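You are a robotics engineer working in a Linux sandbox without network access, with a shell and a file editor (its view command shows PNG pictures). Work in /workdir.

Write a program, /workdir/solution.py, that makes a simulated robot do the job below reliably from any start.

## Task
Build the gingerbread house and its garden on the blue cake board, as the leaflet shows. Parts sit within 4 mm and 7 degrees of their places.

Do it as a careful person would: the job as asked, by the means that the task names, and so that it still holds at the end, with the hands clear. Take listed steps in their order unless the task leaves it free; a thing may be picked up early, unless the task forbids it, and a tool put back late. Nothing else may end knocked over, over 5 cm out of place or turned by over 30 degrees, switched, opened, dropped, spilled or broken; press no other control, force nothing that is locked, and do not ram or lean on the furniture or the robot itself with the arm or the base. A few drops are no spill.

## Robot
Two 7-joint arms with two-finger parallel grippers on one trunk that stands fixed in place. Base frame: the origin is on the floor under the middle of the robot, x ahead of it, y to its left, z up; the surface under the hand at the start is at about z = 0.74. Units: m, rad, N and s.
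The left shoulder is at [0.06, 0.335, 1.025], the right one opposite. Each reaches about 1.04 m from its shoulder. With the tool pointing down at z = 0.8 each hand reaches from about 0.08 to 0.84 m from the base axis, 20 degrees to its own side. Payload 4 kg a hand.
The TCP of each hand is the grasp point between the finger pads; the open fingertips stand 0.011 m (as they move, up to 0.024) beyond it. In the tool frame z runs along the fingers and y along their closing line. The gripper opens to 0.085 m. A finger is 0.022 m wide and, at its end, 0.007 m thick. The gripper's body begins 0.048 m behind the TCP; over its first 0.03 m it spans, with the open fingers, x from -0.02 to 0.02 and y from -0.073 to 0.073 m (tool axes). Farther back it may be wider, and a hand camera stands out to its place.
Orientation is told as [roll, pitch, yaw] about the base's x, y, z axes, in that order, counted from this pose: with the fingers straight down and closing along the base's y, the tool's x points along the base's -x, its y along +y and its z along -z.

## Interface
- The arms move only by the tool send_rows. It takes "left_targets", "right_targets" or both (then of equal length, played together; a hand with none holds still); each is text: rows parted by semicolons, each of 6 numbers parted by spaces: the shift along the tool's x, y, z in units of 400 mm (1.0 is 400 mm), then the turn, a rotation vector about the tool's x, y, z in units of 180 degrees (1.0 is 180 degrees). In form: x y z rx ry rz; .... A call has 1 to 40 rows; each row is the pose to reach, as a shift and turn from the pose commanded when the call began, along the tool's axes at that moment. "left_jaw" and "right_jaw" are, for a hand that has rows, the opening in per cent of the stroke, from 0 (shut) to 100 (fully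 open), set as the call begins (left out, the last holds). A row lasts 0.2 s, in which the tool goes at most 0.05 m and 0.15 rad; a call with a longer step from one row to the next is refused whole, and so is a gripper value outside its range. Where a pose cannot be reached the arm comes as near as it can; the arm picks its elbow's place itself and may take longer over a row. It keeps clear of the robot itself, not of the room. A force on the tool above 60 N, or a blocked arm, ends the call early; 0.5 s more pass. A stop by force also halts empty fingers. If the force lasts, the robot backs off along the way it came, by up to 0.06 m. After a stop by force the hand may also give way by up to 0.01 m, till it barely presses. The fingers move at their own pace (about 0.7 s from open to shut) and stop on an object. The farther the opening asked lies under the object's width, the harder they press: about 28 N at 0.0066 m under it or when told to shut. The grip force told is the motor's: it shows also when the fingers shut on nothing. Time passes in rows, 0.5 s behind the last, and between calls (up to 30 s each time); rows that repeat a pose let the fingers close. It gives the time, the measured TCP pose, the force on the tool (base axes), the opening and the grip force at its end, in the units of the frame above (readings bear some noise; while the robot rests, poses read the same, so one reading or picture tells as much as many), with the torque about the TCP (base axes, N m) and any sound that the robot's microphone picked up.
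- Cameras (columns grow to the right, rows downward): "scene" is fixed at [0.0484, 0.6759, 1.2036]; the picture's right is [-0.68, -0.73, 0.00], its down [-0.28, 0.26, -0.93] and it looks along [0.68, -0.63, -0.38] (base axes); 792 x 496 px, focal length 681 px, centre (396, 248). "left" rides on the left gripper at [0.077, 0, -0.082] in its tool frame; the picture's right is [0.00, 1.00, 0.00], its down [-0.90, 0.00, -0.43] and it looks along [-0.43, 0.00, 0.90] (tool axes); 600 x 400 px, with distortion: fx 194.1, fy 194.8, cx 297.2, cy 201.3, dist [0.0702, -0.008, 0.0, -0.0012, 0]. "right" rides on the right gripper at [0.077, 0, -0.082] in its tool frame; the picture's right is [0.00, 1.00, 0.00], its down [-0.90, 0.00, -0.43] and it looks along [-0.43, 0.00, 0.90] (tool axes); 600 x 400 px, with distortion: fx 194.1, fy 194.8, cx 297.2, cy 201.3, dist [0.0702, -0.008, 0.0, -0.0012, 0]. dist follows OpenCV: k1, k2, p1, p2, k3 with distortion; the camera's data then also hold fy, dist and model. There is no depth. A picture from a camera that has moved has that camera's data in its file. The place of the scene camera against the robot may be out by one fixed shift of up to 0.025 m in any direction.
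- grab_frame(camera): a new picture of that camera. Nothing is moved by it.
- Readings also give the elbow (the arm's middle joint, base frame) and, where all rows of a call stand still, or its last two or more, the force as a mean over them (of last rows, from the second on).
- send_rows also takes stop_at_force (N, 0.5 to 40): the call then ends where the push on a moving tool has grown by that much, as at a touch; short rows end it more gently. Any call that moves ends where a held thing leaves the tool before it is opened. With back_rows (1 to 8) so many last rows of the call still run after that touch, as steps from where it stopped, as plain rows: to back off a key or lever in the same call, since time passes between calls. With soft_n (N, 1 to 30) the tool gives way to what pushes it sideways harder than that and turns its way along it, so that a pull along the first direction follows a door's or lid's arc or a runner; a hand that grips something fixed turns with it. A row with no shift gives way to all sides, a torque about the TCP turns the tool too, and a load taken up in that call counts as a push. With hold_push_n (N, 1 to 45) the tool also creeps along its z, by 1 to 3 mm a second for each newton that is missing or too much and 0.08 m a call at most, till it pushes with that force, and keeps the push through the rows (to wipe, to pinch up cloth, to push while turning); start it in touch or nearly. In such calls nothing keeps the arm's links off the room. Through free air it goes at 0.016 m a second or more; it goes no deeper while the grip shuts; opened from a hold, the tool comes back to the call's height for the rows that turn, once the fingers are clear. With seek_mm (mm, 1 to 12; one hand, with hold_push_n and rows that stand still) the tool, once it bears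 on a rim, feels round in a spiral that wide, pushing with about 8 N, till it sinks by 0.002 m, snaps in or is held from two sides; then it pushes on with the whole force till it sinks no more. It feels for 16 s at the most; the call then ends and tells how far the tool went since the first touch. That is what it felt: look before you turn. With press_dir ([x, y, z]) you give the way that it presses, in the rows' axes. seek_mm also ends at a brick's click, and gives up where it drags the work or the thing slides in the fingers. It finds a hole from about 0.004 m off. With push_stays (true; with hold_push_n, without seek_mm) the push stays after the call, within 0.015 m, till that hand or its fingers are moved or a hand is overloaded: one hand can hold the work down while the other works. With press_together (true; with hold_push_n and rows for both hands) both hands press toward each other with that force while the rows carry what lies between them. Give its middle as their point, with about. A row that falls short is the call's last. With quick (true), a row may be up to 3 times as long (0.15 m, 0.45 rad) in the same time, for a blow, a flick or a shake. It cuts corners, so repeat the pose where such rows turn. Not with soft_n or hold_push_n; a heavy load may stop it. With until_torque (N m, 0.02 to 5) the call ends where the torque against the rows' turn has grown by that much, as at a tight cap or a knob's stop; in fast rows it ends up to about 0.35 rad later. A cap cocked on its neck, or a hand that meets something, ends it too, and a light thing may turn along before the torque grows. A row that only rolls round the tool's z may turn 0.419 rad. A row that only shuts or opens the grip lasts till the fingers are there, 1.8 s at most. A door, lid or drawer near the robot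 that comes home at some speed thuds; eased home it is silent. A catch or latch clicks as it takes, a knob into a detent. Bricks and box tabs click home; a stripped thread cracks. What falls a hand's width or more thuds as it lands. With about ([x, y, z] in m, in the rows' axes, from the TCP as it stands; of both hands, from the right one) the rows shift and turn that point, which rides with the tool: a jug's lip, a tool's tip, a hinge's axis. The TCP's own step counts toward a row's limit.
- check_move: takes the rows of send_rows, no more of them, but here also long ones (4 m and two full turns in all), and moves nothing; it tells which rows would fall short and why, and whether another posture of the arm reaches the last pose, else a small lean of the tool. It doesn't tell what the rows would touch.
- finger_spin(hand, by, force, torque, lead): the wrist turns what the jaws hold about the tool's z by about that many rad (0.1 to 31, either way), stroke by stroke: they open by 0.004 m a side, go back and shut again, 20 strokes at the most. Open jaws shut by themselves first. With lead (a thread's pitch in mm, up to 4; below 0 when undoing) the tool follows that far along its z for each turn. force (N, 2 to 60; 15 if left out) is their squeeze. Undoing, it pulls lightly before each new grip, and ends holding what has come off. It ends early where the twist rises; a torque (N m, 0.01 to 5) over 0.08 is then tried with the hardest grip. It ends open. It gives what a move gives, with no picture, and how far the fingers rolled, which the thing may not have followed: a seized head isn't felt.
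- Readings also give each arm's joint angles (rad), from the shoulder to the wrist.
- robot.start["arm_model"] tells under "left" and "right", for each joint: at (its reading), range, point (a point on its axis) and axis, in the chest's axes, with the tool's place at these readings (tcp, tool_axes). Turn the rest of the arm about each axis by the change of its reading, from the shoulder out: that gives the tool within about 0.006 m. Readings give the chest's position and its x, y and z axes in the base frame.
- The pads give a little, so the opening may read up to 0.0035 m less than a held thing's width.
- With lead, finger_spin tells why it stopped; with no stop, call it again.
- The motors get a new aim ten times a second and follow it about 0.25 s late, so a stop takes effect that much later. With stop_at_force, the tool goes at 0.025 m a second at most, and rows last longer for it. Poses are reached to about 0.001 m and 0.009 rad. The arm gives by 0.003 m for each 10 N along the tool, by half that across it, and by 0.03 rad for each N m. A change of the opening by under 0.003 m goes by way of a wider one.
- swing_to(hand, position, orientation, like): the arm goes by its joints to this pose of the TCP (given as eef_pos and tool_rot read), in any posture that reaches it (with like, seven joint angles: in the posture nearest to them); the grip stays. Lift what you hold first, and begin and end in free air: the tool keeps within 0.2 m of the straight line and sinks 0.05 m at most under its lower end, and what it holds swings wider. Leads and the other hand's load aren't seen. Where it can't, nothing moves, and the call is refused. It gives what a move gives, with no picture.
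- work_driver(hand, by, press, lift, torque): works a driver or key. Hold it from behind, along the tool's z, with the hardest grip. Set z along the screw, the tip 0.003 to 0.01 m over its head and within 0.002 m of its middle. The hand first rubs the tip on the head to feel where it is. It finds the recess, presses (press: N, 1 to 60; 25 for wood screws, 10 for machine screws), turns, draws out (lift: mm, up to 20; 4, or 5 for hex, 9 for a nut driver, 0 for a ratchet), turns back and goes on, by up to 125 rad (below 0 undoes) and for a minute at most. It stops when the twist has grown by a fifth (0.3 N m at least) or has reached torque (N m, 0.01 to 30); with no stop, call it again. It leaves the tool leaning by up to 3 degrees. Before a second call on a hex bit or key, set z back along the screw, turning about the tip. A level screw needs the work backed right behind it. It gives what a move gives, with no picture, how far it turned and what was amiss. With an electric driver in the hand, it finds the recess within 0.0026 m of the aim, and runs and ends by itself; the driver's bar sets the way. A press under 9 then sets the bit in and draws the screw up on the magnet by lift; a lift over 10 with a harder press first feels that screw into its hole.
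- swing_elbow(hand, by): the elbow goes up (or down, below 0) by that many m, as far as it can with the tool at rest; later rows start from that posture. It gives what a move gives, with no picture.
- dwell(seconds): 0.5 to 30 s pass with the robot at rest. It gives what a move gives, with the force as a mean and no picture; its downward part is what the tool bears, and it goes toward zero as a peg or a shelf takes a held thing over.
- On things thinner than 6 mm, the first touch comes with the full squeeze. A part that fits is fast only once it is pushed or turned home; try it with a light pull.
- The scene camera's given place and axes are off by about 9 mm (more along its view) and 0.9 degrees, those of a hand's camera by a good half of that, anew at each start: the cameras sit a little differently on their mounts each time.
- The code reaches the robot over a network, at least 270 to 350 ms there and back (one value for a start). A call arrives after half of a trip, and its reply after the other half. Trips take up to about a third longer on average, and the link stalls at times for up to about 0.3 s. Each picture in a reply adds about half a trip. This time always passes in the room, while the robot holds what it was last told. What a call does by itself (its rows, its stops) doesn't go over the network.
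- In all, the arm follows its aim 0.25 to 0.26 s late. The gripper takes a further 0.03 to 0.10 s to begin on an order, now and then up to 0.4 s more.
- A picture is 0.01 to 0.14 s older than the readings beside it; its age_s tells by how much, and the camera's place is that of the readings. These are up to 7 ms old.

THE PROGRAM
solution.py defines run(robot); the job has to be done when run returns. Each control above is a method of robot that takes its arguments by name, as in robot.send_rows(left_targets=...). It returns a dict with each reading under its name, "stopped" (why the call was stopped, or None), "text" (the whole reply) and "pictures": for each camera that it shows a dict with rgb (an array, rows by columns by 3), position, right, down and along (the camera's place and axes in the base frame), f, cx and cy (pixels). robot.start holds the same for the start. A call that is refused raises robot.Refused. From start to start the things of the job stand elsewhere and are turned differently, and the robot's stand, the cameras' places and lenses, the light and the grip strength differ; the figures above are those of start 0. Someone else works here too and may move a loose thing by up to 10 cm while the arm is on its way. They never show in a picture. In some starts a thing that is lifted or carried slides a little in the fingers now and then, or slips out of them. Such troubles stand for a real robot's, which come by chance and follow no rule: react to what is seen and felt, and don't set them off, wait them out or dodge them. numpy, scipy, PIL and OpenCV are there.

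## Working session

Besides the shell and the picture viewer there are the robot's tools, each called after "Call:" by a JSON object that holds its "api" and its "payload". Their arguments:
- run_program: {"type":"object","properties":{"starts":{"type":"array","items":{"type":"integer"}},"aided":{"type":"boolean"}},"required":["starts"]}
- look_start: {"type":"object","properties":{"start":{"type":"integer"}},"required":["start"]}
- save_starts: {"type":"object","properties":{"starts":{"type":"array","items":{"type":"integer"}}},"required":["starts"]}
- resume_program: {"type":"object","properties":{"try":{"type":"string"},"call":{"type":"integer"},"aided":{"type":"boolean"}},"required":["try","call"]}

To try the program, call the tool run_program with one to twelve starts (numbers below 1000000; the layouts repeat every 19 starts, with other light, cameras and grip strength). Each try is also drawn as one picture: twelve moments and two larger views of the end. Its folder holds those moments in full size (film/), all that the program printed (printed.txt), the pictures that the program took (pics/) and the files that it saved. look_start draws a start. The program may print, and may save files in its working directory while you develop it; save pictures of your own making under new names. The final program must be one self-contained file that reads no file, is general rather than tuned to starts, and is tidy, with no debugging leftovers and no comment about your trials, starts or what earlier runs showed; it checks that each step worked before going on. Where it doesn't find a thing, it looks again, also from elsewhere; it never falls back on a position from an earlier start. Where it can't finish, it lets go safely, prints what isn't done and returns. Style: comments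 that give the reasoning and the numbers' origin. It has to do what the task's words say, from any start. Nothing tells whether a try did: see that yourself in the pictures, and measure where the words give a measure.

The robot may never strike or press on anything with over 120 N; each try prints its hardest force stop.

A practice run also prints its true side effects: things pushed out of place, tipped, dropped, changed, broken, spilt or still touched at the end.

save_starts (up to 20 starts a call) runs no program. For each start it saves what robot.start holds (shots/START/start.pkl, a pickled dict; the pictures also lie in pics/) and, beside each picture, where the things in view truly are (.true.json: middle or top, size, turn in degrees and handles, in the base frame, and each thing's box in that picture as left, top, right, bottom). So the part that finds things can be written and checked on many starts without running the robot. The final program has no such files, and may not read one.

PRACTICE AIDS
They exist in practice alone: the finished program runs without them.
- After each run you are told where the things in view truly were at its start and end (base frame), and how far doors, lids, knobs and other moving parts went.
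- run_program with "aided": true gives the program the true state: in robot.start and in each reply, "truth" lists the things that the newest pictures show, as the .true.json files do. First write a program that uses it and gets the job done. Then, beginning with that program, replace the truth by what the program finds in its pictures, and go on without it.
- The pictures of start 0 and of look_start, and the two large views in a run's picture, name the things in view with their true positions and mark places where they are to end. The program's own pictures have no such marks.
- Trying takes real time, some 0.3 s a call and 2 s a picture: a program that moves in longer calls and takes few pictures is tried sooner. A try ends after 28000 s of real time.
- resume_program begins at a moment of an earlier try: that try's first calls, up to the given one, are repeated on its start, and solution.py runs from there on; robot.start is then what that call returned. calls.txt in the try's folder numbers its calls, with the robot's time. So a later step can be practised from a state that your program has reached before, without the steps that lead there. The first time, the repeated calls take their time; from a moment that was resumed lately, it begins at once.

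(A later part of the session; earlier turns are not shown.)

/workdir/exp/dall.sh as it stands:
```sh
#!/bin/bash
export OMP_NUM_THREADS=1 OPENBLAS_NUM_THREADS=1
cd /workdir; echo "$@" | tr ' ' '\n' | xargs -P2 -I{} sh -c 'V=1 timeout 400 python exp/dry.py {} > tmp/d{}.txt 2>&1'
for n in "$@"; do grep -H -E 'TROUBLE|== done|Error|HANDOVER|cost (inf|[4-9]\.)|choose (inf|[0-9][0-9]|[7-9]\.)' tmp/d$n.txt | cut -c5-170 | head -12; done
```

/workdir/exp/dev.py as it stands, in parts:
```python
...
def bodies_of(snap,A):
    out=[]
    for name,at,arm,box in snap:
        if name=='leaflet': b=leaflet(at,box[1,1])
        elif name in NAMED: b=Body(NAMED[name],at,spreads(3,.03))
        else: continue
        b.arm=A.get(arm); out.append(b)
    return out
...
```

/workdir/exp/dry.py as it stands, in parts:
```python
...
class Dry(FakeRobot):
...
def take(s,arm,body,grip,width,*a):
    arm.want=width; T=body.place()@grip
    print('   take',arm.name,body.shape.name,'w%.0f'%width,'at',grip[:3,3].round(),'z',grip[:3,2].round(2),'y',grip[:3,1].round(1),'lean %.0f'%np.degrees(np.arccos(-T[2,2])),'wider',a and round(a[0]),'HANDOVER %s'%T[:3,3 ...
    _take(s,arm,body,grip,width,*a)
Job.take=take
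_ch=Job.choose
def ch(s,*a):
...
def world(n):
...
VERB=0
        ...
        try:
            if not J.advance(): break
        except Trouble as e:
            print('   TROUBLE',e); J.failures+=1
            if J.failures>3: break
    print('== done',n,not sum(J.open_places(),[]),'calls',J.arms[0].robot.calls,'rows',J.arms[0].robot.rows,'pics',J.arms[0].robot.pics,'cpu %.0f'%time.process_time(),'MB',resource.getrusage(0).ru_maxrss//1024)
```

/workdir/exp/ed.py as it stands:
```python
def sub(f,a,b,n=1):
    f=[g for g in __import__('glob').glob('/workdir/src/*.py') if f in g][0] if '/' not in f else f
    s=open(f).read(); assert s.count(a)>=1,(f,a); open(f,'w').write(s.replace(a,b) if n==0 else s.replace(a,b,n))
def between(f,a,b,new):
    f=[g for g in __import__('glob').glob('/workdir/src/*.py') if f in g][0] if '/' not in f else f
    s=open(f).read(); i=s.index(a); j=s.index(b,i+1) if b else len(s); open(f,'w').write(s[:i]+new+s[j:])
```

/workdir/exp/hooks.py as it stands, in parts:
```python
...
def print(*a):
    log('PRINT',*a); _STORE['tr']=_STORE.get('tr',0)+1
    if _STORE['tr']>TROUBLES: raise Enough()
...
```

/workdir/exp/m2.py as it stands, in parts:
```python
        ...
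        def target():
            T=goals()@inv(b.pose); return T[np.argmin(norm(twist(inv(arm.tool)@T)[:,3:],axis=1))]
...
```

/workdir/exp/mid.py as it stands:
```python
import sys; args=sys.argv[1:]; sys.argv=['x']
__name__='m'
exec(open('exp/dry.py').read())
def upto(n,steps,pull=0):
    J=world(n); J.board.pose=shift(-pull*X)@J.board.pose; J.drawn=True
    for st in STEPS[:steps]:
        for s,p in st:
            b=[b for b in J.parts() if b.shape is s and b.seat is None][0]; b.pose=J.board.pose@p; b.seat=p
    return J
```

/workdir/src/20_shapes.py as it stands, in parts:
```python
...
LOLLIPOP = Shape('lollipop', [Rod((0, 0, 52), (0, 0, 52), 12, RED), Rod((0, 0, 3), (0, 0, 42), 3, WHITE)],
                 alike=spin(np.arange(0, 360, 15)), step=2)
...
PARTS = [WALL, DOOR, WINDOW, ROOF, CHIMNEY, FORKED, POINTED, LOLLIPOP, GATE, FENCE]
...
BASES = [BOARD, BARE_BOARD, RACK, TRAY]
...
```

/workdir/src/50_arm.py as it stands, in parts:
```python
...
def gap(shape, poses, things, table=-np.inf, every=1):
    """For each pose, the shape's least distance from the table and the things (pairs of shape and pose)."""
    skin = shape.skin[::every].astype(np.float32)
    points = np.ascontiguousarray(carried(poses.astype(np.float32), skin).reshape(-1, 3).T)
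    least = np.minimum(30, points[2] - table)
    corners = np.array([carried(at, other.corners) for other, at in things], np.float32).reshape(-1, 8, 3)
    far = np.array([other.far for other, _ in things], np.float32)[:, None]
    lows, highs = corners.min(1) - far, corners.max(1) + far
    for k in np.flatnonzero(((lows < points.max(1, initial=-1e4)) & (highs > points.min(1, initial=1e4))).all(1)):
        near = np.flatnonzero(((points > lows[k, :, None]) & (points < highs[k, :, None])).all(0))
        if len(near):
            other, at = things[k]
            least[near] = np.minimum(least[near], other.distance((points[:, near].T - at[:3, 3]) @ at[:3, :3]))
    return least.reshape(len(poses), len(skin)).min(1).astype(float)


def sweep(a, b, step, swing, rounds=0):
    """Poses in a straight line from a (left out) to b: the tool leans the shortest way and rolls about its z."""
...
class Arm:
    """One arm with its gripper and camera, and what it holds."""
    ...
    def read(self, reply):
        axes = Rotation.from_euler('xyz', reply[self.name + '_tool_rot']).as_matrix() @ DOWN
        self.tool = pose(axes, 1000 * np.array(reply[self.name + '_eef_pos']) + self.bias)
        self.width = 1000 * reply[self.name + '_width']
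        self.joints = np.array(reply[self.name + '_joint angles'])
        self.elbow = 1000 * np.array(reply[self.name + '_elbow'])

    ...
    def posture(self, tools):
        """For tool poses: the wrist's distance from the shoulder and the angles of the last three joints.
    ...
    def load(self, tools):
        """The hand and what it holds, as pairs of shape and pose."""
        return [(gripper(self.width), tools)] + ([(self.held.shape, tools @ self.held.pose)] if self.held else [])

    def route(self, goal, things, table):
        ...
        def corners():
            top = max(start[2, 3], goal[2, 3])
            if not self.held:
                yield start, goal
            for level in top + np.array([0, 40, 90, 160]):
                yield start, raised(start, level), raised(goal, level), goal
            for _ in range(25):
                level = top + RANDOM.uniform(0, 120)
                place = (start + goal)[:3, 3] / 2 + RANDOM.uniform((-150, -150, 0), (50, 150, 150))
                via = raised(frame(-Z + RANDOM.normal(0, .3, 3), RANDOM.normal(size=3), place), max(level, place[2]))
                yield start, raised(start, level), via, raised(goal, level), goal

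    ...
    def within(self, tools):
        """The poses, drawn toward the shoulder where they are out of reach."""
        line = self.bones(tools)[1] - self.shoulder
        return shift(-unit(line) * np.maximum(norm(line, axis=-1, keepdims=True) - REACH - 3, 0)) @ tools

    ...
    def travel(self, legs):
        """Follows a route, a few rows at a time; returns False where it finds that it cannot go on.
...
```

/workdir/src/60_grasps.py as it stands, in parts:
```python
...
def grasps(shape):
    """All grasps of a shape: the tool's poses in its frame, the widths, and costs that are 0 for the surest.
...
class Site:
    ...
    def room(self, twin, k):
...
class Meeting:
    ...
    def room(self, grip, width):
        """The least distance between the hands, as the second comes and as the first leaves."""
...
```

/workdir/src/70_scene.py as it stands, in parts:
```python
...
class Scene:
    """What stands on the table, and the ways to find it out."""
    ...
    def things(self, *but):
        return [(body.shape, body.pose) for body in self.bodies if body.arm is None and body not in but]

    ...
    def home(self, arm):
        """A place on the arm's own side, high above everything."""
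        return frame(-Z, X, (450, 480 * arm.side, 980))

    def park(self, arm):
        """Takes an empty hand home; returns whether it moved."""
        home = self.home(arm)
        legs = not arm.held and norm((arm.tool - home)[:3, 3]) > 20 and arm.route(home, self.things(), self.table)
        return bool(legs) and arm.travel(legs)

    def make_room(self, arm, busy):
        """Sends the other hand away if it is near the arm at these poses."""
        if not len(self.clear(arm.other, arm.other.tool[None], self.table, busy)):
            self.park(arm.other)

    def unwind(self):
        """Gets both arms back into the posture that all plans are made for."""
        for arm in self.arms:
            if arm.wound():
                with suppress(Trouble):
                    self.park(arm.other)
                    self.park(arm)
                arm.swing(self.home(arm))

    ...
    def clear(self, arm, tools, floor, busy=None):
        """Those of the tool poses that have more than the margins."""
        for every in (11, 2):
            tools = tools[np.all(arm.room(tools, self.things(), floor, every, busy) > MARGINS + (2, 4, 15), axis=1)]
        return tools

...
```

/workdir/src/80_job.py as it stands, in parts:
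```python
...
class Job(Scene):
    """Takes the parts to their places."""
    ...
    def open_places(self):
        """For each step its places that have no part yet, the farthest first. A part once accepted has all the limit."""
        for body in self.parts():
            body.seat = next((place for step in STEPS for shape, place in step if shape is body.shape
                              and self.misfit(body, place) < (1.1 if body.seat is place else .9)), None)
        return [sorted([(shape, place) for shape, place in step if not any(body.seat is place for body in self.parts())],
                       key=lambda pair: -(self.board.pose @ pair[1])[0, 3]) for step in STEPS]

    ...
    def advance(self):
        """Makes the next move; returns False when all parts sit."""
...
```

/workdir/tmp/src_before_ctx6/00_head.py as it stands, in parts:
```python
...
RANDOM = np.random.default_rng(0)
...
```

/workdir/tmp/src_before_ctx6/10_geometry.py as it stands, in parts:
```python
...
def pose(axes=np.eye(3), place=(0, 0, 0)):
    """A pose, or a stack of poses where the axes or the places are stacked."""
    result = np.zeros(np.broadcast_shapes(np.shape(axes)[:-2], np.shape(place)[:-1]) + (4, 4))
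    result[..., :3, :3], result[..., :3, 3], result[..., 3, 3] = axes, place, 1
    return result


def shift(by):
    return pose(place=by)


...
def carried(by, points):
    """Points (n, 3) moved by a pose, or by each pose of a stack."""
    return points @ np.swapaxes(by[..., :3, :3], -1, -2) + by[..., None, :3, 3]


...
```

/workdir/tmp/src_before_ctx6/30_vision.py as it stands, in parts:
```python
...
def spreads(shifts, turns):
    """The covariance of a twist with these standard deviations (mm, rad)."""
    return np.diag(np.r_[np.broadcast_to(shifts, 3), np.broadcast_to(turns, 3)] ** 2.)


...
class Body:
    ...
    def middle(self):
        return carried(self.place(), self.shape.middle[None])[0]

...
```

```bash
cd /workdir && export OMP_NUM_THREADS=1 OPENBLAS_NUM_THREADS=1; cat > /tmp/e7.py <<'EOF'
exec(open('exp/ed.py').read())
sub('50_arm','''    corners = np.array([carried(at, other.corners) for other, at in things], np.float32).reshape(-1, 8, 3)
''','''    corners = carried(np.reshape([at for _, at in things], (-1, 4, 4)),
                      np.reshape([other.corners for other, _ in things], (-1, 8, 3))).astype(np.float32)
''')
EOF
python /tmp/e7.py; cat > /tmp/d3.py <<'EOF'
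exec(open('exp/mid.py').read())
J=world(17); VERB=1
_go=Scene.go
def go(s,arm,goal):
    try: _go(s,arm,goal)
    except Trouble:
        print('start',arm.tool[:3,3],arm.tool[:3,2],arm.posture(arm.tool),arm.joints[6]); print('goal',goal[:3,3],goal[:3,2],arm.posture(goal),arm.room(np.array([arm.tool,goal]),s.things(),s.table))
        for lv in (0,40,90,160):
            top=max(arm.tool[2,3],goal[2,3])+lv
            r=lambda at:arm.within(shift((top-at[2,3])*Z)@at); st=[arm.tool,r(arm.tool),r(goal),goal]
            for a,b in zip(st,st[1:]):
                leg=arm.within(sweep(a,b,17,.065)); P=np.array(arm.posture(leg)); print(lv,len(leg),P.min(1),P.max(1),arm.room(leg,s.things(),s.table).min(0))
        sys.exit()
Scene.go=go
import io,contextlib
while J.advance(): pass
EOF
python /tmp/d3.py | tail -18 | cut -c1-200
```

```text
      choose 6.0 left 7.1s
      choose inf left 9.1s
   take left lollipop w24 at [-2. 18. 64.] z [ 0.07 -0.82 -0.57] y [ 0.8 -0.3  0.6] lean 24 wider 0 
start [ 507.67 -351.48  806.84] [ 0.25 -0.31 -0.91] (array(697.99), np.float64(0.0635908606629037), np.float64(0.8794809455451271), np.float64(0.377202980799736)) 0.377202980799736
goal [725.15 198.94 857.08] [ 0.06 -0.82 -0.57] (array(657.96), np.float64(-0.9932924313191919), np.float64(1.3620161039018135), np.float64(-0.32557528657901696)) [[ 15.    30.    94.93]
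 [ 15.    30.   720.76]]
0 3 [699.74   0.06   0.91   0.38] [704.43   0.06   0.98   0.39] [30.   30.   88.56]
0 48 [557.05  -1.06   0.52  -0.33] [694.36   0.04   1.36   0.58] [-10.    30.   102.75]
0 1 [657.96  -0.99   1.36  -0.33] [657.96  -0.99   1.36  -0.33] [ 15.    30.   720.76]
40 6 [699.55   0.06   0.91   0.38] [712.06   0.06   1.09   0.39] [30.    8.05 88.61]
40 48 [563.43  -1.01   0.6   -0.38] [702.03   0.04   1.4    0.46] [-10.    24.06 104.94]
40 3 [657.96  -0.99   1.36  -0.36] [658.79  -0.99   1.39  -0.33] [ 15.    30.   711.89]
90 9 [699.61   0.05   0.91   0.38] [724.59   0.06   1.25   0.4 ] [30.    2.6  88.58]
90 48 [575.04  -0.97   0.7   -0.46] [714.66   0.03   1.45   0.37] [ 15.    16.56 103.74]
90 6 [657.96  -0.99   1.36  -0.44] [663.03  -0.97   1.44  -0.33] [ 15.    30.   697.85]
160 12 [698.19   0.05   0.9    0.38] [727.     0.06   1.36   0.41] [30.    4.17 90.08]
160 48 [590.73  -0.96   0.83  -0.59] [717.7    0.03   1.54   0.38] [ 30.    30.   102.83]
160 10 [657.96  -0.99   1.36  -0.56] [675.05  -0.96   1.52  -0.33] [ 15.    30.   682.56]
```

```bash
cd /workdir && export OMP_NUM_THREADS=1 OPENBLAS_NUM_THREADS=1; sed -i 's/(450, 480 \* arm.side, 980)/(400, 600 * arm.side, 980)/' src/70_scene.py; exp/dall.sh 17 2 16 8 10 0 15 9 | grep -v 'choose [7-9]'
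```

```text
d17.txt:   put lollipop lean 9 blur 8.48 cost inf t30
d17.txt:      choose inf left 10.1s
d17.txt:      choose inf left 10.0s
d17.txt:   TROUBLE no hand can take the lollipop where it lies
d17.txt:      choose inf left 10.2s
d17.txt:   TROUBLE no hand can take the lollipop where it lies
d17.txt:      choose inf left 10.1s
d17.txt:   TROUBLE no hand can take the lollipop where it lies
d17.txt:      choose inf left 9.3s
d17.txt:   TROUBLE no hand can take the lollipop where it lies
d17.txt:== done 17 False calls 262 rows 1794 pics 104 cpu 103 MB 283
d2.txt:  print('   take',arm.name,body.shape.name,'w%.0f'%width,'at',grip[:3,3].round(),'z',grip[:3,2].round(2),'y',grip[:3,1].round(1),'lean %.0f'%np.degrees(np.arcc
d2.txt:      choose 35.6 left 7.5s
d2.txt:   TROUBLE the left arm has no free way
d2.txt:   TROUBLE the right arm has no free way
d2.txt:   TROUBLE the left arm has no free way
d2.txt:   TROUBLE the left arm has no free way
d2.txt:== done 2 False calls 237 rows 1584 pics 101 cpu 65 MB 291
d16.txt:  print('   take',arm.name,body.shape.name,'w%.0f'%width,'at',grip[:3,3].round(),'z',grip[:3,2].round(2),'y',grip[:3,1].round(1),'lean %.0f'%np.degrees(np.arc
d16.txt:== done 16 True calls 309 rows 1983 pics 128 cpu 72 MB 281
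d8.txt:   TROUBLE the right arm has no free way
d8.txt:   TROUBLE the right arm has no free way
d8.txt:== done 8 True calls 310 rows 1992 pics 128 cpu 71 MB 293
d10.txt:      choose 32.2 right 2.2s
d10.txt:== done 10 True calls 309 rows 2070 pics 129 cpu 58 MB 306
d0.txt:   TROUBLE the right hand finds no place to look from
d0.txt:   TROUBLE the right hand finds no place to look from
d0.txt:   TROUBLE the right hand finds no place to look from
d0.txt:   TROUBLE the right hand finds no place to look from
d0.txt:== done 0 False calls 186 rows 1209 pics 77 cpu 46 MB 267
d15.txt:== done 15 True calls 307 rows 1938 pics 128 cpu 57 MB 315
d9.txt:== done 9 True calls 321 rows 2080 pics 132 cpu 77 MB 287
```

```bash
cd /workdir && for n in 17 2 8 0; do echo "== $n"; grep -B5 -A1 -m2 TROUBLE tmp/d$n.txt | cut -c1-150; done; grep -m1 -B2 -A5 'print(' tmp/d2.txt | cut -c1-150;  grep -i lolli tmp/d17.txt | cut -c1-150 | head
```

```text
== 17
      choose 6.0 left 9.3s
      choose inf left 10.1s
   take left lollipop w24 at [-2. 18. 64.] z [ 0.07 -0.82 -0.57] y [ 0.8 -0.3  0.6] lean 24 wider 0 
   put lollipop lean 56 blur 1.19 cost 2.1 t60
      choose inf left 10.0s
   TROUBLE no hand can take the lollipop where it lies
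      choose inf left 10.2s
   TROUBLE no hand can take the lollipop where it lies
      choose inf left 10.1s
== 2
      choose 35.6 left 7.5s
   take right lollipop w24 at [ 6. 15. 66.] z [-0.29 -0.68 -0.67] y [-0.7 -0.3  0.6] lean 37 wider 0 
   put lollipop lean 48 blur 0.98 cost 2.9 t58
      choose 0.3 left 0.6s
   take left gate w7 at [-5.  0. 48.] z [ 0.13 -0.   -0.99] y [-0. -1.  0.] lean 8 wider 0 
   TROUBLE the left arm has no free way
      choose 0.5 right 0.3s
   take right gate w7 at [-2.  0. 48.] z [-0.13  0.   -0.99] y [0. 1. 0.] lean 8 wider 0 
   TROUBLE the right arm has no free way
      choose 0.6 left 0.1s
== 8
      choose 1.7 right 4.2s
   take right fence w7 at [13. -0. 45.] z [-0.26  0.   -0.97] y [0. 1. 0.] lean 15 wider 0 
   put fence lean 15 blur 1.13 cost 0.4 t55
      choose 1.1 right 3.9s
   take right gate w40 at [-0.  0. 44.] z [ 0.  0. -1.] y [1. 0. 0.] lean 0 wider 0 
   TROUBLE the right arm has no free way
      choose 1.1 right 2.7s
   take right gate w40 at [-0.  0. 44.] z [ 0.  0. -1.] y [1. 0. 0.] lean 0 wider 0 
   TROUBLE the right arm has no free way
      choose 2.4 left 2.6s
== 0
   take left forked tree half w7 at [-12.   0.  54.] z [ 0. -0. -1.] y [-0. -1.  0.] lean 0 wider 0 
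   put forked tree half lean 0 blur 0.45 cost 0.0 t26
      choose 2.8 left 0.2s
      choose 3.8 left 0.0s
   take left pointed tree half w7 at [ 5. -0. 95.] z [-0.38  0.   -0.92] y [0. 1. 0.] lean 22 wider 0 
   TROUBLE the right hand finds no place to look from
   TROUBLE the right hand finds no place to look from
   TROUBLE the right hand finds no place to look from
/workdir/exp/dry.py:30: RuntimeWarning: invalid value encountered in arccos
  print('   take',arm.name,body.shape.name,'w%.0f'%width,'at',grip[:3,3].round(),'z',grip[:3,2].round(2),'y',grip[:3,1].round(1),'lean %.0f'%np.degree
== layout 2 missing []
   take left cake board w19 at [36. 25. 25.] z [ 0.  0. -1.] y [ 1. -0.  0.] lean nan wider () 
      choose 0.2 left 0.3s
   take left wall w7 at [-0. -0. 52.] z [-0.26  0.   -0.97] y [-0. -1. -0.] lean 15 wider 0 
   put wall lean 15 blur 0.65 cost 0.1 t8
   take right lollipop w24 at [ 1. 21. 53.] z [-0.05 -1.   -0.04] y [-0.8  0.1 -0.6] lean 9 wider 0 
   put lollipop lean 9 blur 8.48 cost inf t30
   take left lollipop w24 at [-2. 18. 64.] z [ 0.07 -0.82 -0.57] y [ 0.8 -0.3  0.6] lean 24 wider 0 
   put lollipop lean 56 blur 1.19 cost 2.1 t60
   TROUBLE no hand can take the lollipop where it lies
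   TROUBLE no hand can take the lollipop where it lies
   TROUBLE no hand can take the lollipop where it lies
   TROUBLE no hand can take the lollipop where it lies
```

```bash
cd /workdir && export OMP_NUM_THREADS=1 OPENBLAS_NUM_THREADS=1; python - <<'EOF'
s=open('exp/dry.py').read()
s=s.replace("VERB=0\n","""def dump(J,f):
    pickle.dump(dict(b=[(b.shape.name,b.pose,b.arm and b.arm.name,b.shape.box) for b in J.bodies],a=[(a.tool,a.joints,a.elbow,a.width) for a in J.arms],r=RANDOM.bit_generator.state,f=(J.failures,J.attempts,J.fewest,J.drawn)),open(f,'wb'))
def restore(f):
    p=pickle.load(open(f,'rb')); J=Job(Dry(pickle.load(open('runs/009_start0/lens.pkl','rb')))); A={a.name:a for a in J.arms}
    J.bodies=bodies_of(p['b'],A); J.board=J.bodies[0]
    for b in J.bodies:
        b.doubt=spreads(.3,.003)
        if b.arm: b.arm.held=b
    for a,x in zip(J.arms,p['a']): a.tool,a.joints,a.elbow,a.width=x
    for s in PARTS: grasps(s) if s in [x for x,_ in sum(J.open_places(),[])[:1]] else 0
    RANDOM.bit_generator.state=p['r']; J.failures,J.attempts,J.fewest,J.drawn=p['f']; return J
VERB=0
""")
s=s.replace("""        try:
            if not J.advance(): break
        except Trouble as e:
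            print('   TROUBLE',e); J.failures+=1
            if J.failures>3: break""","""        try:
            dump(J,f'/tmp/cur{n}.pkl')
            if not J.advance(): break
            J.failures+=.2
        except Trouble as e:
            print('   TROUBLE',e,k); J.failures+=1; os.replace(f'/tmp/cur{n}.pkl',f'/tmp/t{n}_{k}.pkl')
            if J.failures>4: break""")
s=s.replace("np.arccos(-T[2,2])","np.arccos(min(1,-T[2,2]))")
open('exp/dry.py','w').write(s)
EOF
exp/dall.sh 17 2 8 0 | grep TROUBLE
```

```text
d17.txt:   TROUBLE no hand can take the lollipop where it lies 26
d17.txt:   TROUBLE no hand can take the lollipop where it lies 27
d17.txt:   TROUBLE no hand can take the lollipop where it lies 28
d17.txt:   TROUBLE no hand can take the lollipop where it lies 29
d17.txt:   TROUBLE no hand can take the lollipop where it lies 30
d2.txt:   TROUBLE the left arm has no free way 24
d2.txt:   TROUBLE the right arm has no free way 25
d2.txt:   TROUBLE the left arm has no free way 26
d2.txt:   TROUBLE the left arm has no free way 27
d2.txt:   TROUBLE the left arm has no free way 29
d8.txt:   TROUBLE the right arm has no free way 28
d8.txt:   TROUBLE the right arm has no free way 29
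d0.txt:   TROUBLE the right hand finds no place to look from 19
d0.txt:   TROUBLE the right hand finds no place to look from 20
d0.txt:   TROUBLE the right hand finds no place to look from 21
d0.txt:   TROUBLE the right hand finds no place to look from 22
```

```bash
cd /workdir && export OMP_NUM_THREADS=1 OPENBLAS_NUM_THREADS=1; cat > exp/why.py <<'EOF'
exec(open('exp/mid.py').read())
J=restore('/tmp/t%s.pkl'%args[0]); VERB=1
_route=Arm.route; N=[0]
def route(arm,goal,things,table):
    r=_route(arm,goal,things,table)
    if r is None and N[0]<int(args[1]):
        N[0]+=1
        print('NO ROUTE',arm.name,'start',arm.tool[:3,3],arm.tool[:3,2],np.array(arm.posture(arm.tool)),'other',arm.other.tool[:3,3],arm.other.tool[:3,2]); print('  goal',goal[:3,3],goal[:3,2],np.array(arm.posture(goal)),arm.room(np.array([arm.tool,goal]),things,table).ravel())
        for lv in (0,90):
            top=max(arm.tool[2,3],goal[2,3])+lv
            f=lambda at:arm.within(shift((top-at[2,3])*Z)@at); st=[arm.tool,f(arm.tool),f(goal),goal]
            for a,b in zip(st,st[1:]):
                leg=arm.within(sweep(a,b,17,.065)); P=np.array(arm.posture(leg)); print('   ',lv,len(leg),P.min(1),P.max(1),arm.room(leg,things,table).min(0))
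    return r
Arm.route=route
_vp=Scene.viewpoints
def vp(s,arm,target,*a):
    r=_vp(s,arm,target,*a); print('   viewpoints',arm.name,target.round(),a[:3],len(r)); return r
Scene.viewpoints=vp
print([(b.shape.name[:5],b.middle().round()) for b in J.bodies if b.seat is None])
try: J.advance()
except Trouble as e: print('TROUBLE',e)
EOF
for t in 2_24 8_28 0_19; do python exp/why.py $t 2 | cut -c1-260; done; python exp/why.py 17_26 0 | cut -c1-400
```

```text
[('cake ', array([670.,  74., 753.])), ('leafl', array([1015.,   74.,  872.])), ('rack', array([666., 394., 748.])), ('tray', array([ 662., -239.,  753.])), ('gate', array([ 533., -166.,  770.])), ('fence', array([ 606., -183.,  766.])), ('fence', array([ 621.
      choose 0.3 left 1.0s
NO ROUTE right start [703.91 129.12 848.55] [ 0.69 -0.28 -0.67] [701.14   0.89   1.16  -0.67] other [591.25 -19.99 923.95] [ 0.11  0.16 -0.98]
  goal [ 400. -600.  980.] [-0. -0. -1.] [505.75  -0.     1.14   0.66] [ 14.56  30.    46.45  30.    30.   433.17]
    0 8 [702.07   0.82   1.18  -0.65] [719.11   0.88   1.36  -0.44] [ 15.    30.   -17.34]
    0 47 [441.64  -0.01   0.76  -0.67] [705.31   0.81   1.3    0.66] [ 30.   -43.62 -81.27]
    0 1 [505.75  -0.     1.14   0.66] [505.75  -0.     1.14   0.66] [ 30.    30.   433.17]
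    90 13 [700.8    0.8    1.18  -0.66] [727.     0.88   1.49  -0.3 ] [ 15.    30.   -55.94]
    90 46 [508.57  -0.01   1.01  -0.52] [ inf 0.79 1.42 0.66] [ 30.   -45.22 -84.68]
    90 6 [505.75  -0.     1.14   0.66] [548.71  -0.     1.37   0.66] [ 30.    30.   433.17]
   take left gate w7 at [-5.  0. 48.] z [ 0.13 -0.   -0.99] y [-0. -1.  0.] lean 8 wider 0 
NO ROUTE left start [ 530.61 -146.52  907.15] [ 0.02 -0.13 -0.99] [668.9   -0.09   1.26   0.71] other [703.91 129.12 848.55] [ 0.69 -0.28 -0.67]
  goal [ 531.68 -155.26  840.22] [ 0.02 -0.13 -0.99] [659.86  -0.09   1.12   0.72] [30.  30.  30.1 30.  30.  -2.3]
    0 1 [668.9   -0.09   1.26   0.71] [668.9   -0.09   1.26   0.71] [30.  30.  30.1]
    0 1 [675.45  -0.09   1.28   0.7 ] [675.45  -0.09   1.28   0.7 ] [30.   30.   27.32]
    0 4 [659.86  -0.09   1.12   0.71] [670.96  -0.09   1.24   0.72] [30.  30.  -2.3]
    90 6 [673.3   -0.09   1.3    0.69] [699.68  -0.08   1.52   0.71] [30. 30. 37.]
    90 1 [705.94  -0.08   1.55   0.68] [705.94  -0.08   1.55   0.68] [30.  30.  54.5]
    90 10 [659.86  -0.09   1.12   0.68] [699.89  -0.08   1.49   0.72] [30.  30.  -2.3]
TROUBLE the left arm has no free way
[('cake ', array([672.,  27., 753.])), ('leafl', array([1015.,   27.,  872.])), ('rack', array([665., 339., 748.])), ('tray', array([ 642., -285.,  753.])), ('gate', array([ 518., -203.,  770.])), ('fence', array([ 596., -349.,  766.]))]
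      choose 1.1 right 4.3s
NO ROUTE left start [480.3  -52.57 883.79] [ 0.45  0.35 -0.82] [580.78   0.66   1.17  -0.36] other [596.06 -90.57 838.9 ] [-0.01  0.26 -0.97]
  goal [400. 600. 980.] [-0. -0. -1.] [505.75   0.     1.14   0.66] [ 30.    30.    62.55  30.    30.   601.1 ]
    0 6 [584.11   0.62   1.2   -0.33] [606.86   0.65   1.36  -0.21] [30.   30.    3.24]
    0 39 [430.81   0.     0.87  -0.32] [ inf 0.61 1.32 0.66] [30.   30.   15.54]
    0 1 [505.75   0.     1.14   0.66] [505.75   0.     1.14   0.66] [ 30.   30.  601.1]
    90 11 [584.3    0.6    1.2   -0.33] [643.44   0.65   1.56  -0.07] [ 30.    30.   -13.53]
    90 39 [514.28   0.     1.16  -0.18] [ inf 0.59 1.53 0.66] [30.  30.   5.6]
    90 6 [505.75   0.     1.14   0.66] [548.71   0.     1.37   0.66] [ 30.    30.   593.98]
   take right gate w40 at [-0.  0. 44.] z [ 0.  0. -1.] y [1. 0. 0.] lean 0 wider 0 
NO ROUTE right start [596.06 -90.57 838.9 ] [-0.01  0.26 -0.97] [574.56  -0.32   0.93   1.5 ] other [480.3  -52.57 883.79] [ 0.45  0.35 -0.82]
  goal [ 518.   -203.    904.19] [ 0. -0. -1.] [512.63   0.     0.99  -0.23] [15.   30.   62.55 30.   -6.32 50.13]
    0 4 [577.99  -0.31   0.96   1.44] [590.86  -0.29   1.07   1.48] [30.   28.38 67.63]
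    0 28 [512.63  -0.28   0.99  -0.23] [588.12   0.     1.07   1.38] [30.   -6.96 50.13]
    0 1 [512.63   0.     0.99  -0.23] [512.63   0.     0.99  -0.23] [30.   -6.32 50.13]
    90 10 [577.81  -0.31   0.96   1.37] [623.93  -0.26   1.3    1.48] [30.   29.48 67.37]
    90 28 [552.14  -0.25   1.24  -0.23] [621.43   0.     1.3    1.32] [30.    0.   49.38]
    90 6 [512.63   0.     0.99  -0.23] [544.72   0.     1.2   -0.23] [30.   -6.32 49.32]
TROUBLE the right arm has no free way
[('cake ', array([683.,  52., 753.])), ('leafl', array([1015.,   52.,  872.])), ('rack', array([701., 362., 748.])), ('point', array([735., 443., 830.])), ('point', array([800., 439., 795.])), ('tray', array([ 673., -325.,  753.])), ('gate', array([ 552., -239
   viewpoints right [724. -52. 888.] (np.float64(122.89209631507241), np.float64(212.89209631507242), 760) 5
   viewpoints right [724. -52. 888.] (np.float64(182.89209631507242), np.float64(372.8920963150724), 760) 56
NO ROUTE right start [560.02 170.15 849.14] [ 0.66 -0.45 -0.6 ] [707.73   0.91   1.51  -0.6 ] other [719.42 -52.77 936.35] [ 0.38  0.04 -0.92]
  goal [ 770.07 -192.54  887.4 ] [ 0.13  0.56 -0.82] [678.98  -0.65   1.23   1.39] [ 30.    30.    65.87  30.    30.   151.74]
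    0 3 [708.03   0.91   1.53  -0.59] [709.32   0.91   1.55  -0.55] [30.   30.   44.94]
    0 25 [560.09  -0.65   0.5   -0.62] [690.84   0.89   1.44   1.39] [ -3.   -28.   -34.25]
    0 1 [678.98  -0.65   1.23   1.39] [678.98  -0.65   1.23   1.39] [ 30.    30.   151.74]
    90 8 [708.15   0.91   1.53  -0.58] [721.1    0.92   1.68  -0.39] [30.   30.    4.66]
    90 25 [587.98  -0.61   0.72  -0.46] [704.18   0.88   1.57   1.25] [ 15.   -41.41 -89.45]
    90 6 [678.98  -0.65   1.23   1.27] [695.65  -0.62   1.38   1.39] [ 30.    30.   125.79]
NO ROUTE right start [560.02 170.15 849.14] [ 0.66 -0.45 -0.6 ] [707.73   0.91   1.51  -0.6 ] other [719.42 -52.77 936.35] [ 0.38  0.04 -0.92]
  goal [ 728.42 -189.86  868.89] [ 0.21  0.59 -0.78] [610.41  -0.81   0.98   0.91] [ 30.    30.    65.87  30.    30.   146.73]
    0 2 [707.95   0.91   1.52  -0.59] [708.3    0.91   1.53  -0.58] [30.   30.   55.85]
    0 30 [518.13  -0.81   0.29  -0.87] [691.28   0.9    1.43   0.92] [  3.   -28.   -13.96]
    0 1 [610.41  -0.81   0.98   0.91] [610.41  -0.81   0.98   0.91] [ 30.    30.   146.73]
    90 7 [708.13   0.91   1.53  -0.58] [717.78   0.91   1.65  -0.43] [30. 30. 11.]
    90 30 [544.12  -0.73   0.52  -0.68] [701.95   0.89   1.55   0.75] [ 15.   -44.88 -73.24]
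    90 6 [610.41  -0.81   0.98   0.77] [625.29  -0.74   1.1    0.91] [ 30.    30.   116.66]
TROUBLE the right hand finds no place to look from
[('cake ', array([690., 102., 753.])), ('leafl', array([1015.,  102.,  872.])), ('rack', array([700., 423., 748.])), ('tray', array([ 665., -240.,  753.])), ('gate', array([ 547., -149.,  770.])), ('fence', array([ 617., -176.,  766.])), ('fence', array([ 614., -300.,  766.])), ('lolli', array([544.,   8., 708.]))]
      choose inf left 13.6s
TROUBLE no hand can take the lollipop where it lies
```

```bash
cd /workdir && export OMP_NUM_THREADS=1 OPENBLAS_NUM_THREADS=1; cat > /tmp/e8.py <<'EOF'
exec(open('exp/ed.py').read())
sub('50_arm','''            for _ in range(25):
                level = top + RANDOM.uniform(0, 120)
''','''            for _ in range(20):
                level = top + RANDOM.uniform(0, 120)
                # From under the other arm the way out is backward and to the arm's own side.
                a, b = (shift(RANDOM.uniform((0, 0, 0), (150, 200, 60)) @ (-at[:3, 2], self.side * Y, Z)) @ at for at in ends)
                yield start, self.within(a), self.within(b), goal
''')
between('70_scene','    def park(self, arm):','    def unwind(','''    def park(self, arm):
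        """Takes an empty hand home, after the other if that is in its way; returns whether it moved."""
        def homeward(arm):
            home = self.home(arm)
            legs = not arm.held and norm((arm.tool - home)[:3, 3]) > 20 and arm.route(home, self.things(), self.table)
            return legs and arm.travel(legs)

        went = homeward(arm)
        return bool(homeward(arm.other) and homeward(arm) if went is None else went)

    def make_room(self, arm, busy):
        """Sends the other hand away if it is near the arm at these poses, or if the two would then be crossed."""
        other = arm.other
        if arm.side * (busy[0] - other.tool)[1, 3] < 0 or not len(self.clear(other, other.tool[None], self.table, busy)):
            self.park(other)

''')
EOF
python /tmp/e8.py; python - <<'EOF'
s=open('exp/dry.py').read()
s=s.replace("_ch=Job.choose","_low=Job.lower; Job.lower=lambda s,a,t,b:_low(s,a,t,0)\n_ch=Job.choose")
open('exp/dry.py','w').write(s)
EOF
for t in 2_24 8_28 0_19; do python exp/why.py $t 0 | tail -n +2 | cut -c1-160; done; exp/dall.sh 17 2 8 0 3 4 5 6 | grep -v 'choose [7-9]'
```

```text
      choose 0.3 left 1.0s
   take left gate w7 at [-5.  0. 48.] z [ 0.13 -0.   -0.99] y [-0. -1.  0.] lean 8 wider 0 
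TROUBLE the left arm has no free way
      choose 1.1 right 4.2s
   take right gate w40 at [-0.  0. 44.] z [ 0.  0. -1.] y [1. 0. 0.] lean 0 wider 0 
   viewpoints right [724. -52. 888.] (np.float64(122.89209631507241), np.float64(212.89209631507242), 760) 3
   viewpoints right [724. -52. 888.] (np.float64(182.89209631507242), np.float64(372.8920963150724), 760) 48
TROUBLE the right hand finds no place to look from
d17.txt:== done 17 True calls 350 rows 2296 pics 138 cpu 71 MB 286
d2.txt:      choose 12.7 right 5.6s
d2.txt:      choose 11.9 right 8.1s
d2.txt:      choose 10.2 right 2.5s
d2.txt:== done 2 True calls 344 rows 2240 pics 136 cpu 70 MB 311
d8.txt:== done 8 True calls 316 rows 2056 pics 128 cpu 57 MB 293
d0.txt:   TROUBLE the right hand finds no place to look from 19
d0.txt:   TROUBLE the right hand finds no place to look from 20
d0.txt:   TROUBLE the right hand finds no place to look from 21
d0.txt:== done 0 True calls 322 rows 2063 pics 132 cpu 74 MB 316
d3.txt:== done 3 True calls 333 rows 2142 pics 136 cpu 60 MB 325
d4.txt:      choose inf left 6.6s
d4.txt:   TROUBLE no hand can take the lollipop where it lies 12
d4.txt:      choose inf left 6.7s
d4.txt:   TROUBLE no hand can take the lollipop where it lies 13
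d4.txt:      choose inf left 6.7s
d4.txt:   TROUBLE no hand can take the lollipop where it lies 14
d4.txt:      choose inf left 10.6s
d4.txt:   TROUBLE no hand can take the lollipop where it lies 15
d4.txt:      choose inf left 6.4s
d4.txt:   TROUBLE no hand can take the lollipop where it lies 16
d4.txt:== done 4 False calls 120 rows 835 pics 48 cpu 59 MB 279
d5.txt:      choose inf left 7.7s
d5.txt:   TROUBLE no hand can take the lollipop where it lies 12
d5.txt:      choose inf left 8.0s
d5.txt:   TROUBLE no hand can take the lollipop where it lies 13
d5.txt:      choose inf left 8.8s
d5.txt:   TROUBLE no hand can take the lollipop where it lies 14
d5.txt:      choose inf left 8.2s
d5.txt:   TROUBLE no hand can take the lollipop where it lies 15
d5.txt:      choose inf left 11.9s
d5.txt:   TROUBLE no hand can take the lollipop where it lies 16
d5.txt:== done 5 False calls 106 rows 673 pics 48 cpu 71 MB 308
d6.txt:      choose 11.3 right 9.8s
d6.txt:== done 6 True calls 335 rows 2230 pics 131 cpu 86 MB 286
```

```bash
cd /workdir && export OMP_NUM_THREADS=1 OPENBLAS_NUM_THREADS=1; python - <<'EOF'
s=open('exp/dry.py').read()
s=s.replace("    return J\ndef dump","""    for b in J.bodies[-3:]:
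        for _ in range(200):
            if gap(b.shape,b.pose[None],[t for t in J.things(b) if b.shape is not LOLLIPOP or t[0] not in BASES]).min()>8: break
            b.pose=shift(RANDOM.normal(0,15,3)*(1,1,0))@b.pose
    return J
def dump""")
open('exp/dry.py','w').write(s)
EOF
python exp/why.py 2_24 3 | tail -n +2 | cut -c1-200 | head -26;  python exp/why.py 0_19 2 | tail -n +2 | cut -c1-200 | head -20; grep -B6 -m1 TROUBLE tmp/d0.txt
```

```text
      choose 0.3 left 1.8s
NO ROUTE right start [703.91 129.12 848.55] [ 0.69 -0.28 -0.67] [701.14   0.89   1.16  -0.67] other [591.25 -19.99 923.95] [ 0.11  0.16 -0.98]
  goal [ 400. -600.  980.] [-0. -0. -1.] [505.75  -0.     1.14   0.66] [ 14.56  30.    46.45  30.    30.   433.17]
    0 8 [702.07   0.82   1.18  -0.65] [719.11   0.88   1.36  -0.44] [ 15.    30.   -17.34]
    0 47 [441.64  -0.01   0.76  -0.67] [705.31   0.81   1.3    0.66] [ 30.   -43.62 -81.27]
    0 1 [505.75  -0.     1.14   0.66] [505.75  -0.     1.14   0.66] [ 30.    30.   433.17]
    90 13 [700.8    0.8    1.18  -0.66] [727.     0.88   1.49  -0.3 ] [ 15.    30.   -55.94]
    90 46 [508.57  -0.01   1.01  -0.52] [ inf 0.79 1.42 0.66] [ 30.   -45.22 -84.68]
    90 6 [505.75  -0.     1.14   0.66] [548.71  -0.     1.37   0.66] [ 30.    30.   433.17]
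NO ROUTE left start [591.25 -19.99 923.95] [ 0.11  0.16 -0.98] [672.09   0.2    1.41  -0.28] other [703.91 129.12 848.55] [ 0.69 -0.28 -0.67]
  goal [400. 600. 980.] [-0. -0. -1.] [505.75   0.     1.14   0.66] [ 30.    30.    46.45  30.    30.   295.23]
    0 4 [676.44   0.2    1.45  -0.28] [691.02   0.2    1.57  -0.25] [30.   30.   52.36]
    0 39 [471.98  -0.     1.06  -0.26] [678.28   0.2    1.51   0.66] [ 30.   -44.53 -80.87]
    0 1 [505.75   0.     1.14   0.66] [505.75   0.     1.14   0.66] [ 30.    30.   295.23]
    90 9 [676.88   0.2    1.45  -0.28] [727.     0.21   1.91  -0.18] [30.   30.   53.31]
    90 39 [530.6   -0.     1.34  -0.21] [ inf 0.2  1.81 0.66] [ 30.   -44.53 -33.87]
    90 6 [505.75   0.     1.14   0.66] [548.71   0.     1.37   0.66] [ 30.    30.   294.36]
   take left gate w7 at [-5.  0. 48.] z [ 0.13 -0.   -0.99] y [-0. -1.  0.] lean 8 wider 0 
NO ROUTE left start [ 530.61 -146.52  907.15] [ 0.02 -0.13 -0.99] [668.9   -0.09   1.26   0.71] other [703.91 129.12 848.55] [ 0.69 -0.28 -0.67]
  goal [ 531.68 -155.26  840.22] [ 0.02 -0.13 -0.99] [659.86  -0.09   1.12   0.72] [30.  30.  30.1 30.  30.  -2.3]
    0 1 [668.9   -0.09   1.26   0.71] [668.9   -0.09   1.26   0.71] [30.  30.  30.1]
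    0 1 [675.45  -0.09   1.28   0.7 ] [675.45  -0.09   1.28   0.7 ] [30.   30.   27.32]
    0 4 [659.86  -0.09   1.12   0.71] [670.96  -0.09   1.24   0.72] [30.  30.  -2.3]
    90 6 [673.3   -0.09   1.3    0.69] [699.68  -0.08   1.52   0.71] [30. 30. 37.]
    90 1 [705.94  -0.08   1.55   0.68] [705.94  -0.08   1.55   0.68] [30.  30.  54.5]
    90 10 [659.86  -0.09   1.12   0.68] [699.89  -0.08   1.49   0.72] [30.  30.  -2.3]
NO ROUTE right start [581.83 201.23 814.6 ] [ 0.73 -0.21 -0.66] [671.     0.97   1.12  -2.06] other [734.82 438.09 878.35] [ 0.02  0.38 -0.92]
  goal [ 400. -600.  980.] [-0. -0. -1.] [505.75  -0.     1.14   0.66] [ 30.    30.   137.05  30.    30.   711.81]
    0 10 [671.02   0.88   1.14  -2.04] [689.28   0.96   1.32  -1.79] [30.   30.    4.61]
    0 49 [421.72  -0.02   0.72  -1.82] [ inf 0.87 1.28 0.66] [30.   30.   13.78]
    0 1 [505.75  -0.     1.14   0.66] [505.75  -0.     1.14   0.66] [ 30.    30.   711.81]
    90 16 [671.01   0.84   1.14  -2.04] [715.28   0.96   1.49  -1.58] [ 30.    30.   -23.67]
    90 49 [504.71  -0.02   1.    -1.64] [ inf 0.83 1.44 0.66] [30. 30. -7.]
    90 6 [505.75  -0.     1.14   0.66] [548.71  -0.     1.37   0.66] [ 30.    30.   706.59]
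   viewpoints right [724. -52. 890.] (np.float64(122.89209631507241), np.float64(212.89209631507242), 760) 4
   viewpoints right [724. -52. 890.] (np.float64(182.89209631507242), np.float64(372.8920963150724), 760) 41
NO ROUTE right start [581.83 201.23 814.6 ] [ 0.73 -0.21 -0.66] [671.     0.97   1.12  -2.06] other [719.42 -52.77 938.35] [ 0.38  0.04 -0.92]
  goal [ 705.33 -198.71  855.99] [ 0.37  0.64 -0.67] [535.89  -1.24   0.81  -2.53] [ 30.    30.    47.55  30.    30.   174.27]
    0 3 [670.99   0.94   1.14  -2.04] [671.81   0.96   1.16  -2.  ] [30.   30.   24.87]
    0 58 [462.76  -2.86   0.1   -3.02] [662.56   3.11   1.12  -1.31] [-2.   11.4   4.43]
    0 1 [535.89  -1.24   0.81  -2.53] [535.89  -1.24   0.81  -2.53] [ 30.    30.   174.27]
    90 8 [671.02   0.89   1.14  -2.04] [682.3    0.96   1.27  -1.85] [ 30.    30.   -14.81]
    90 58 [482.91  -1.15   0.13  -3.14] [673.43   0.97   1.23   3.09] [ 15.   -28.   -48.09]
    90 6 [535.89  -1.24   0.81  -2.74] [546.37  -1.1    0.87  -2.53] [ 30.    30.   130.21]
TROUBLE the right hand finds no place to look from
      choose 0.6 left 0.0s
   take left forked tree half w7 at [-12.   0.  54.] z [ 0. -0. -1.] y [-0. -1.  0.] lean 0 wider 0 
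   put forked tree half lean 0 blur 0.42 cost 0.0 t22
      choose 2.9 left 0.2s
      choose 3.8 left 0.0s
   take left pointed tree half w7 at [ 5. -0. 95.] z [-0.38  0.   -0.92] y [0. 1. 0.] lean 22 wider 0 
   TROUBLE the right hand finds no place to look from 19
```

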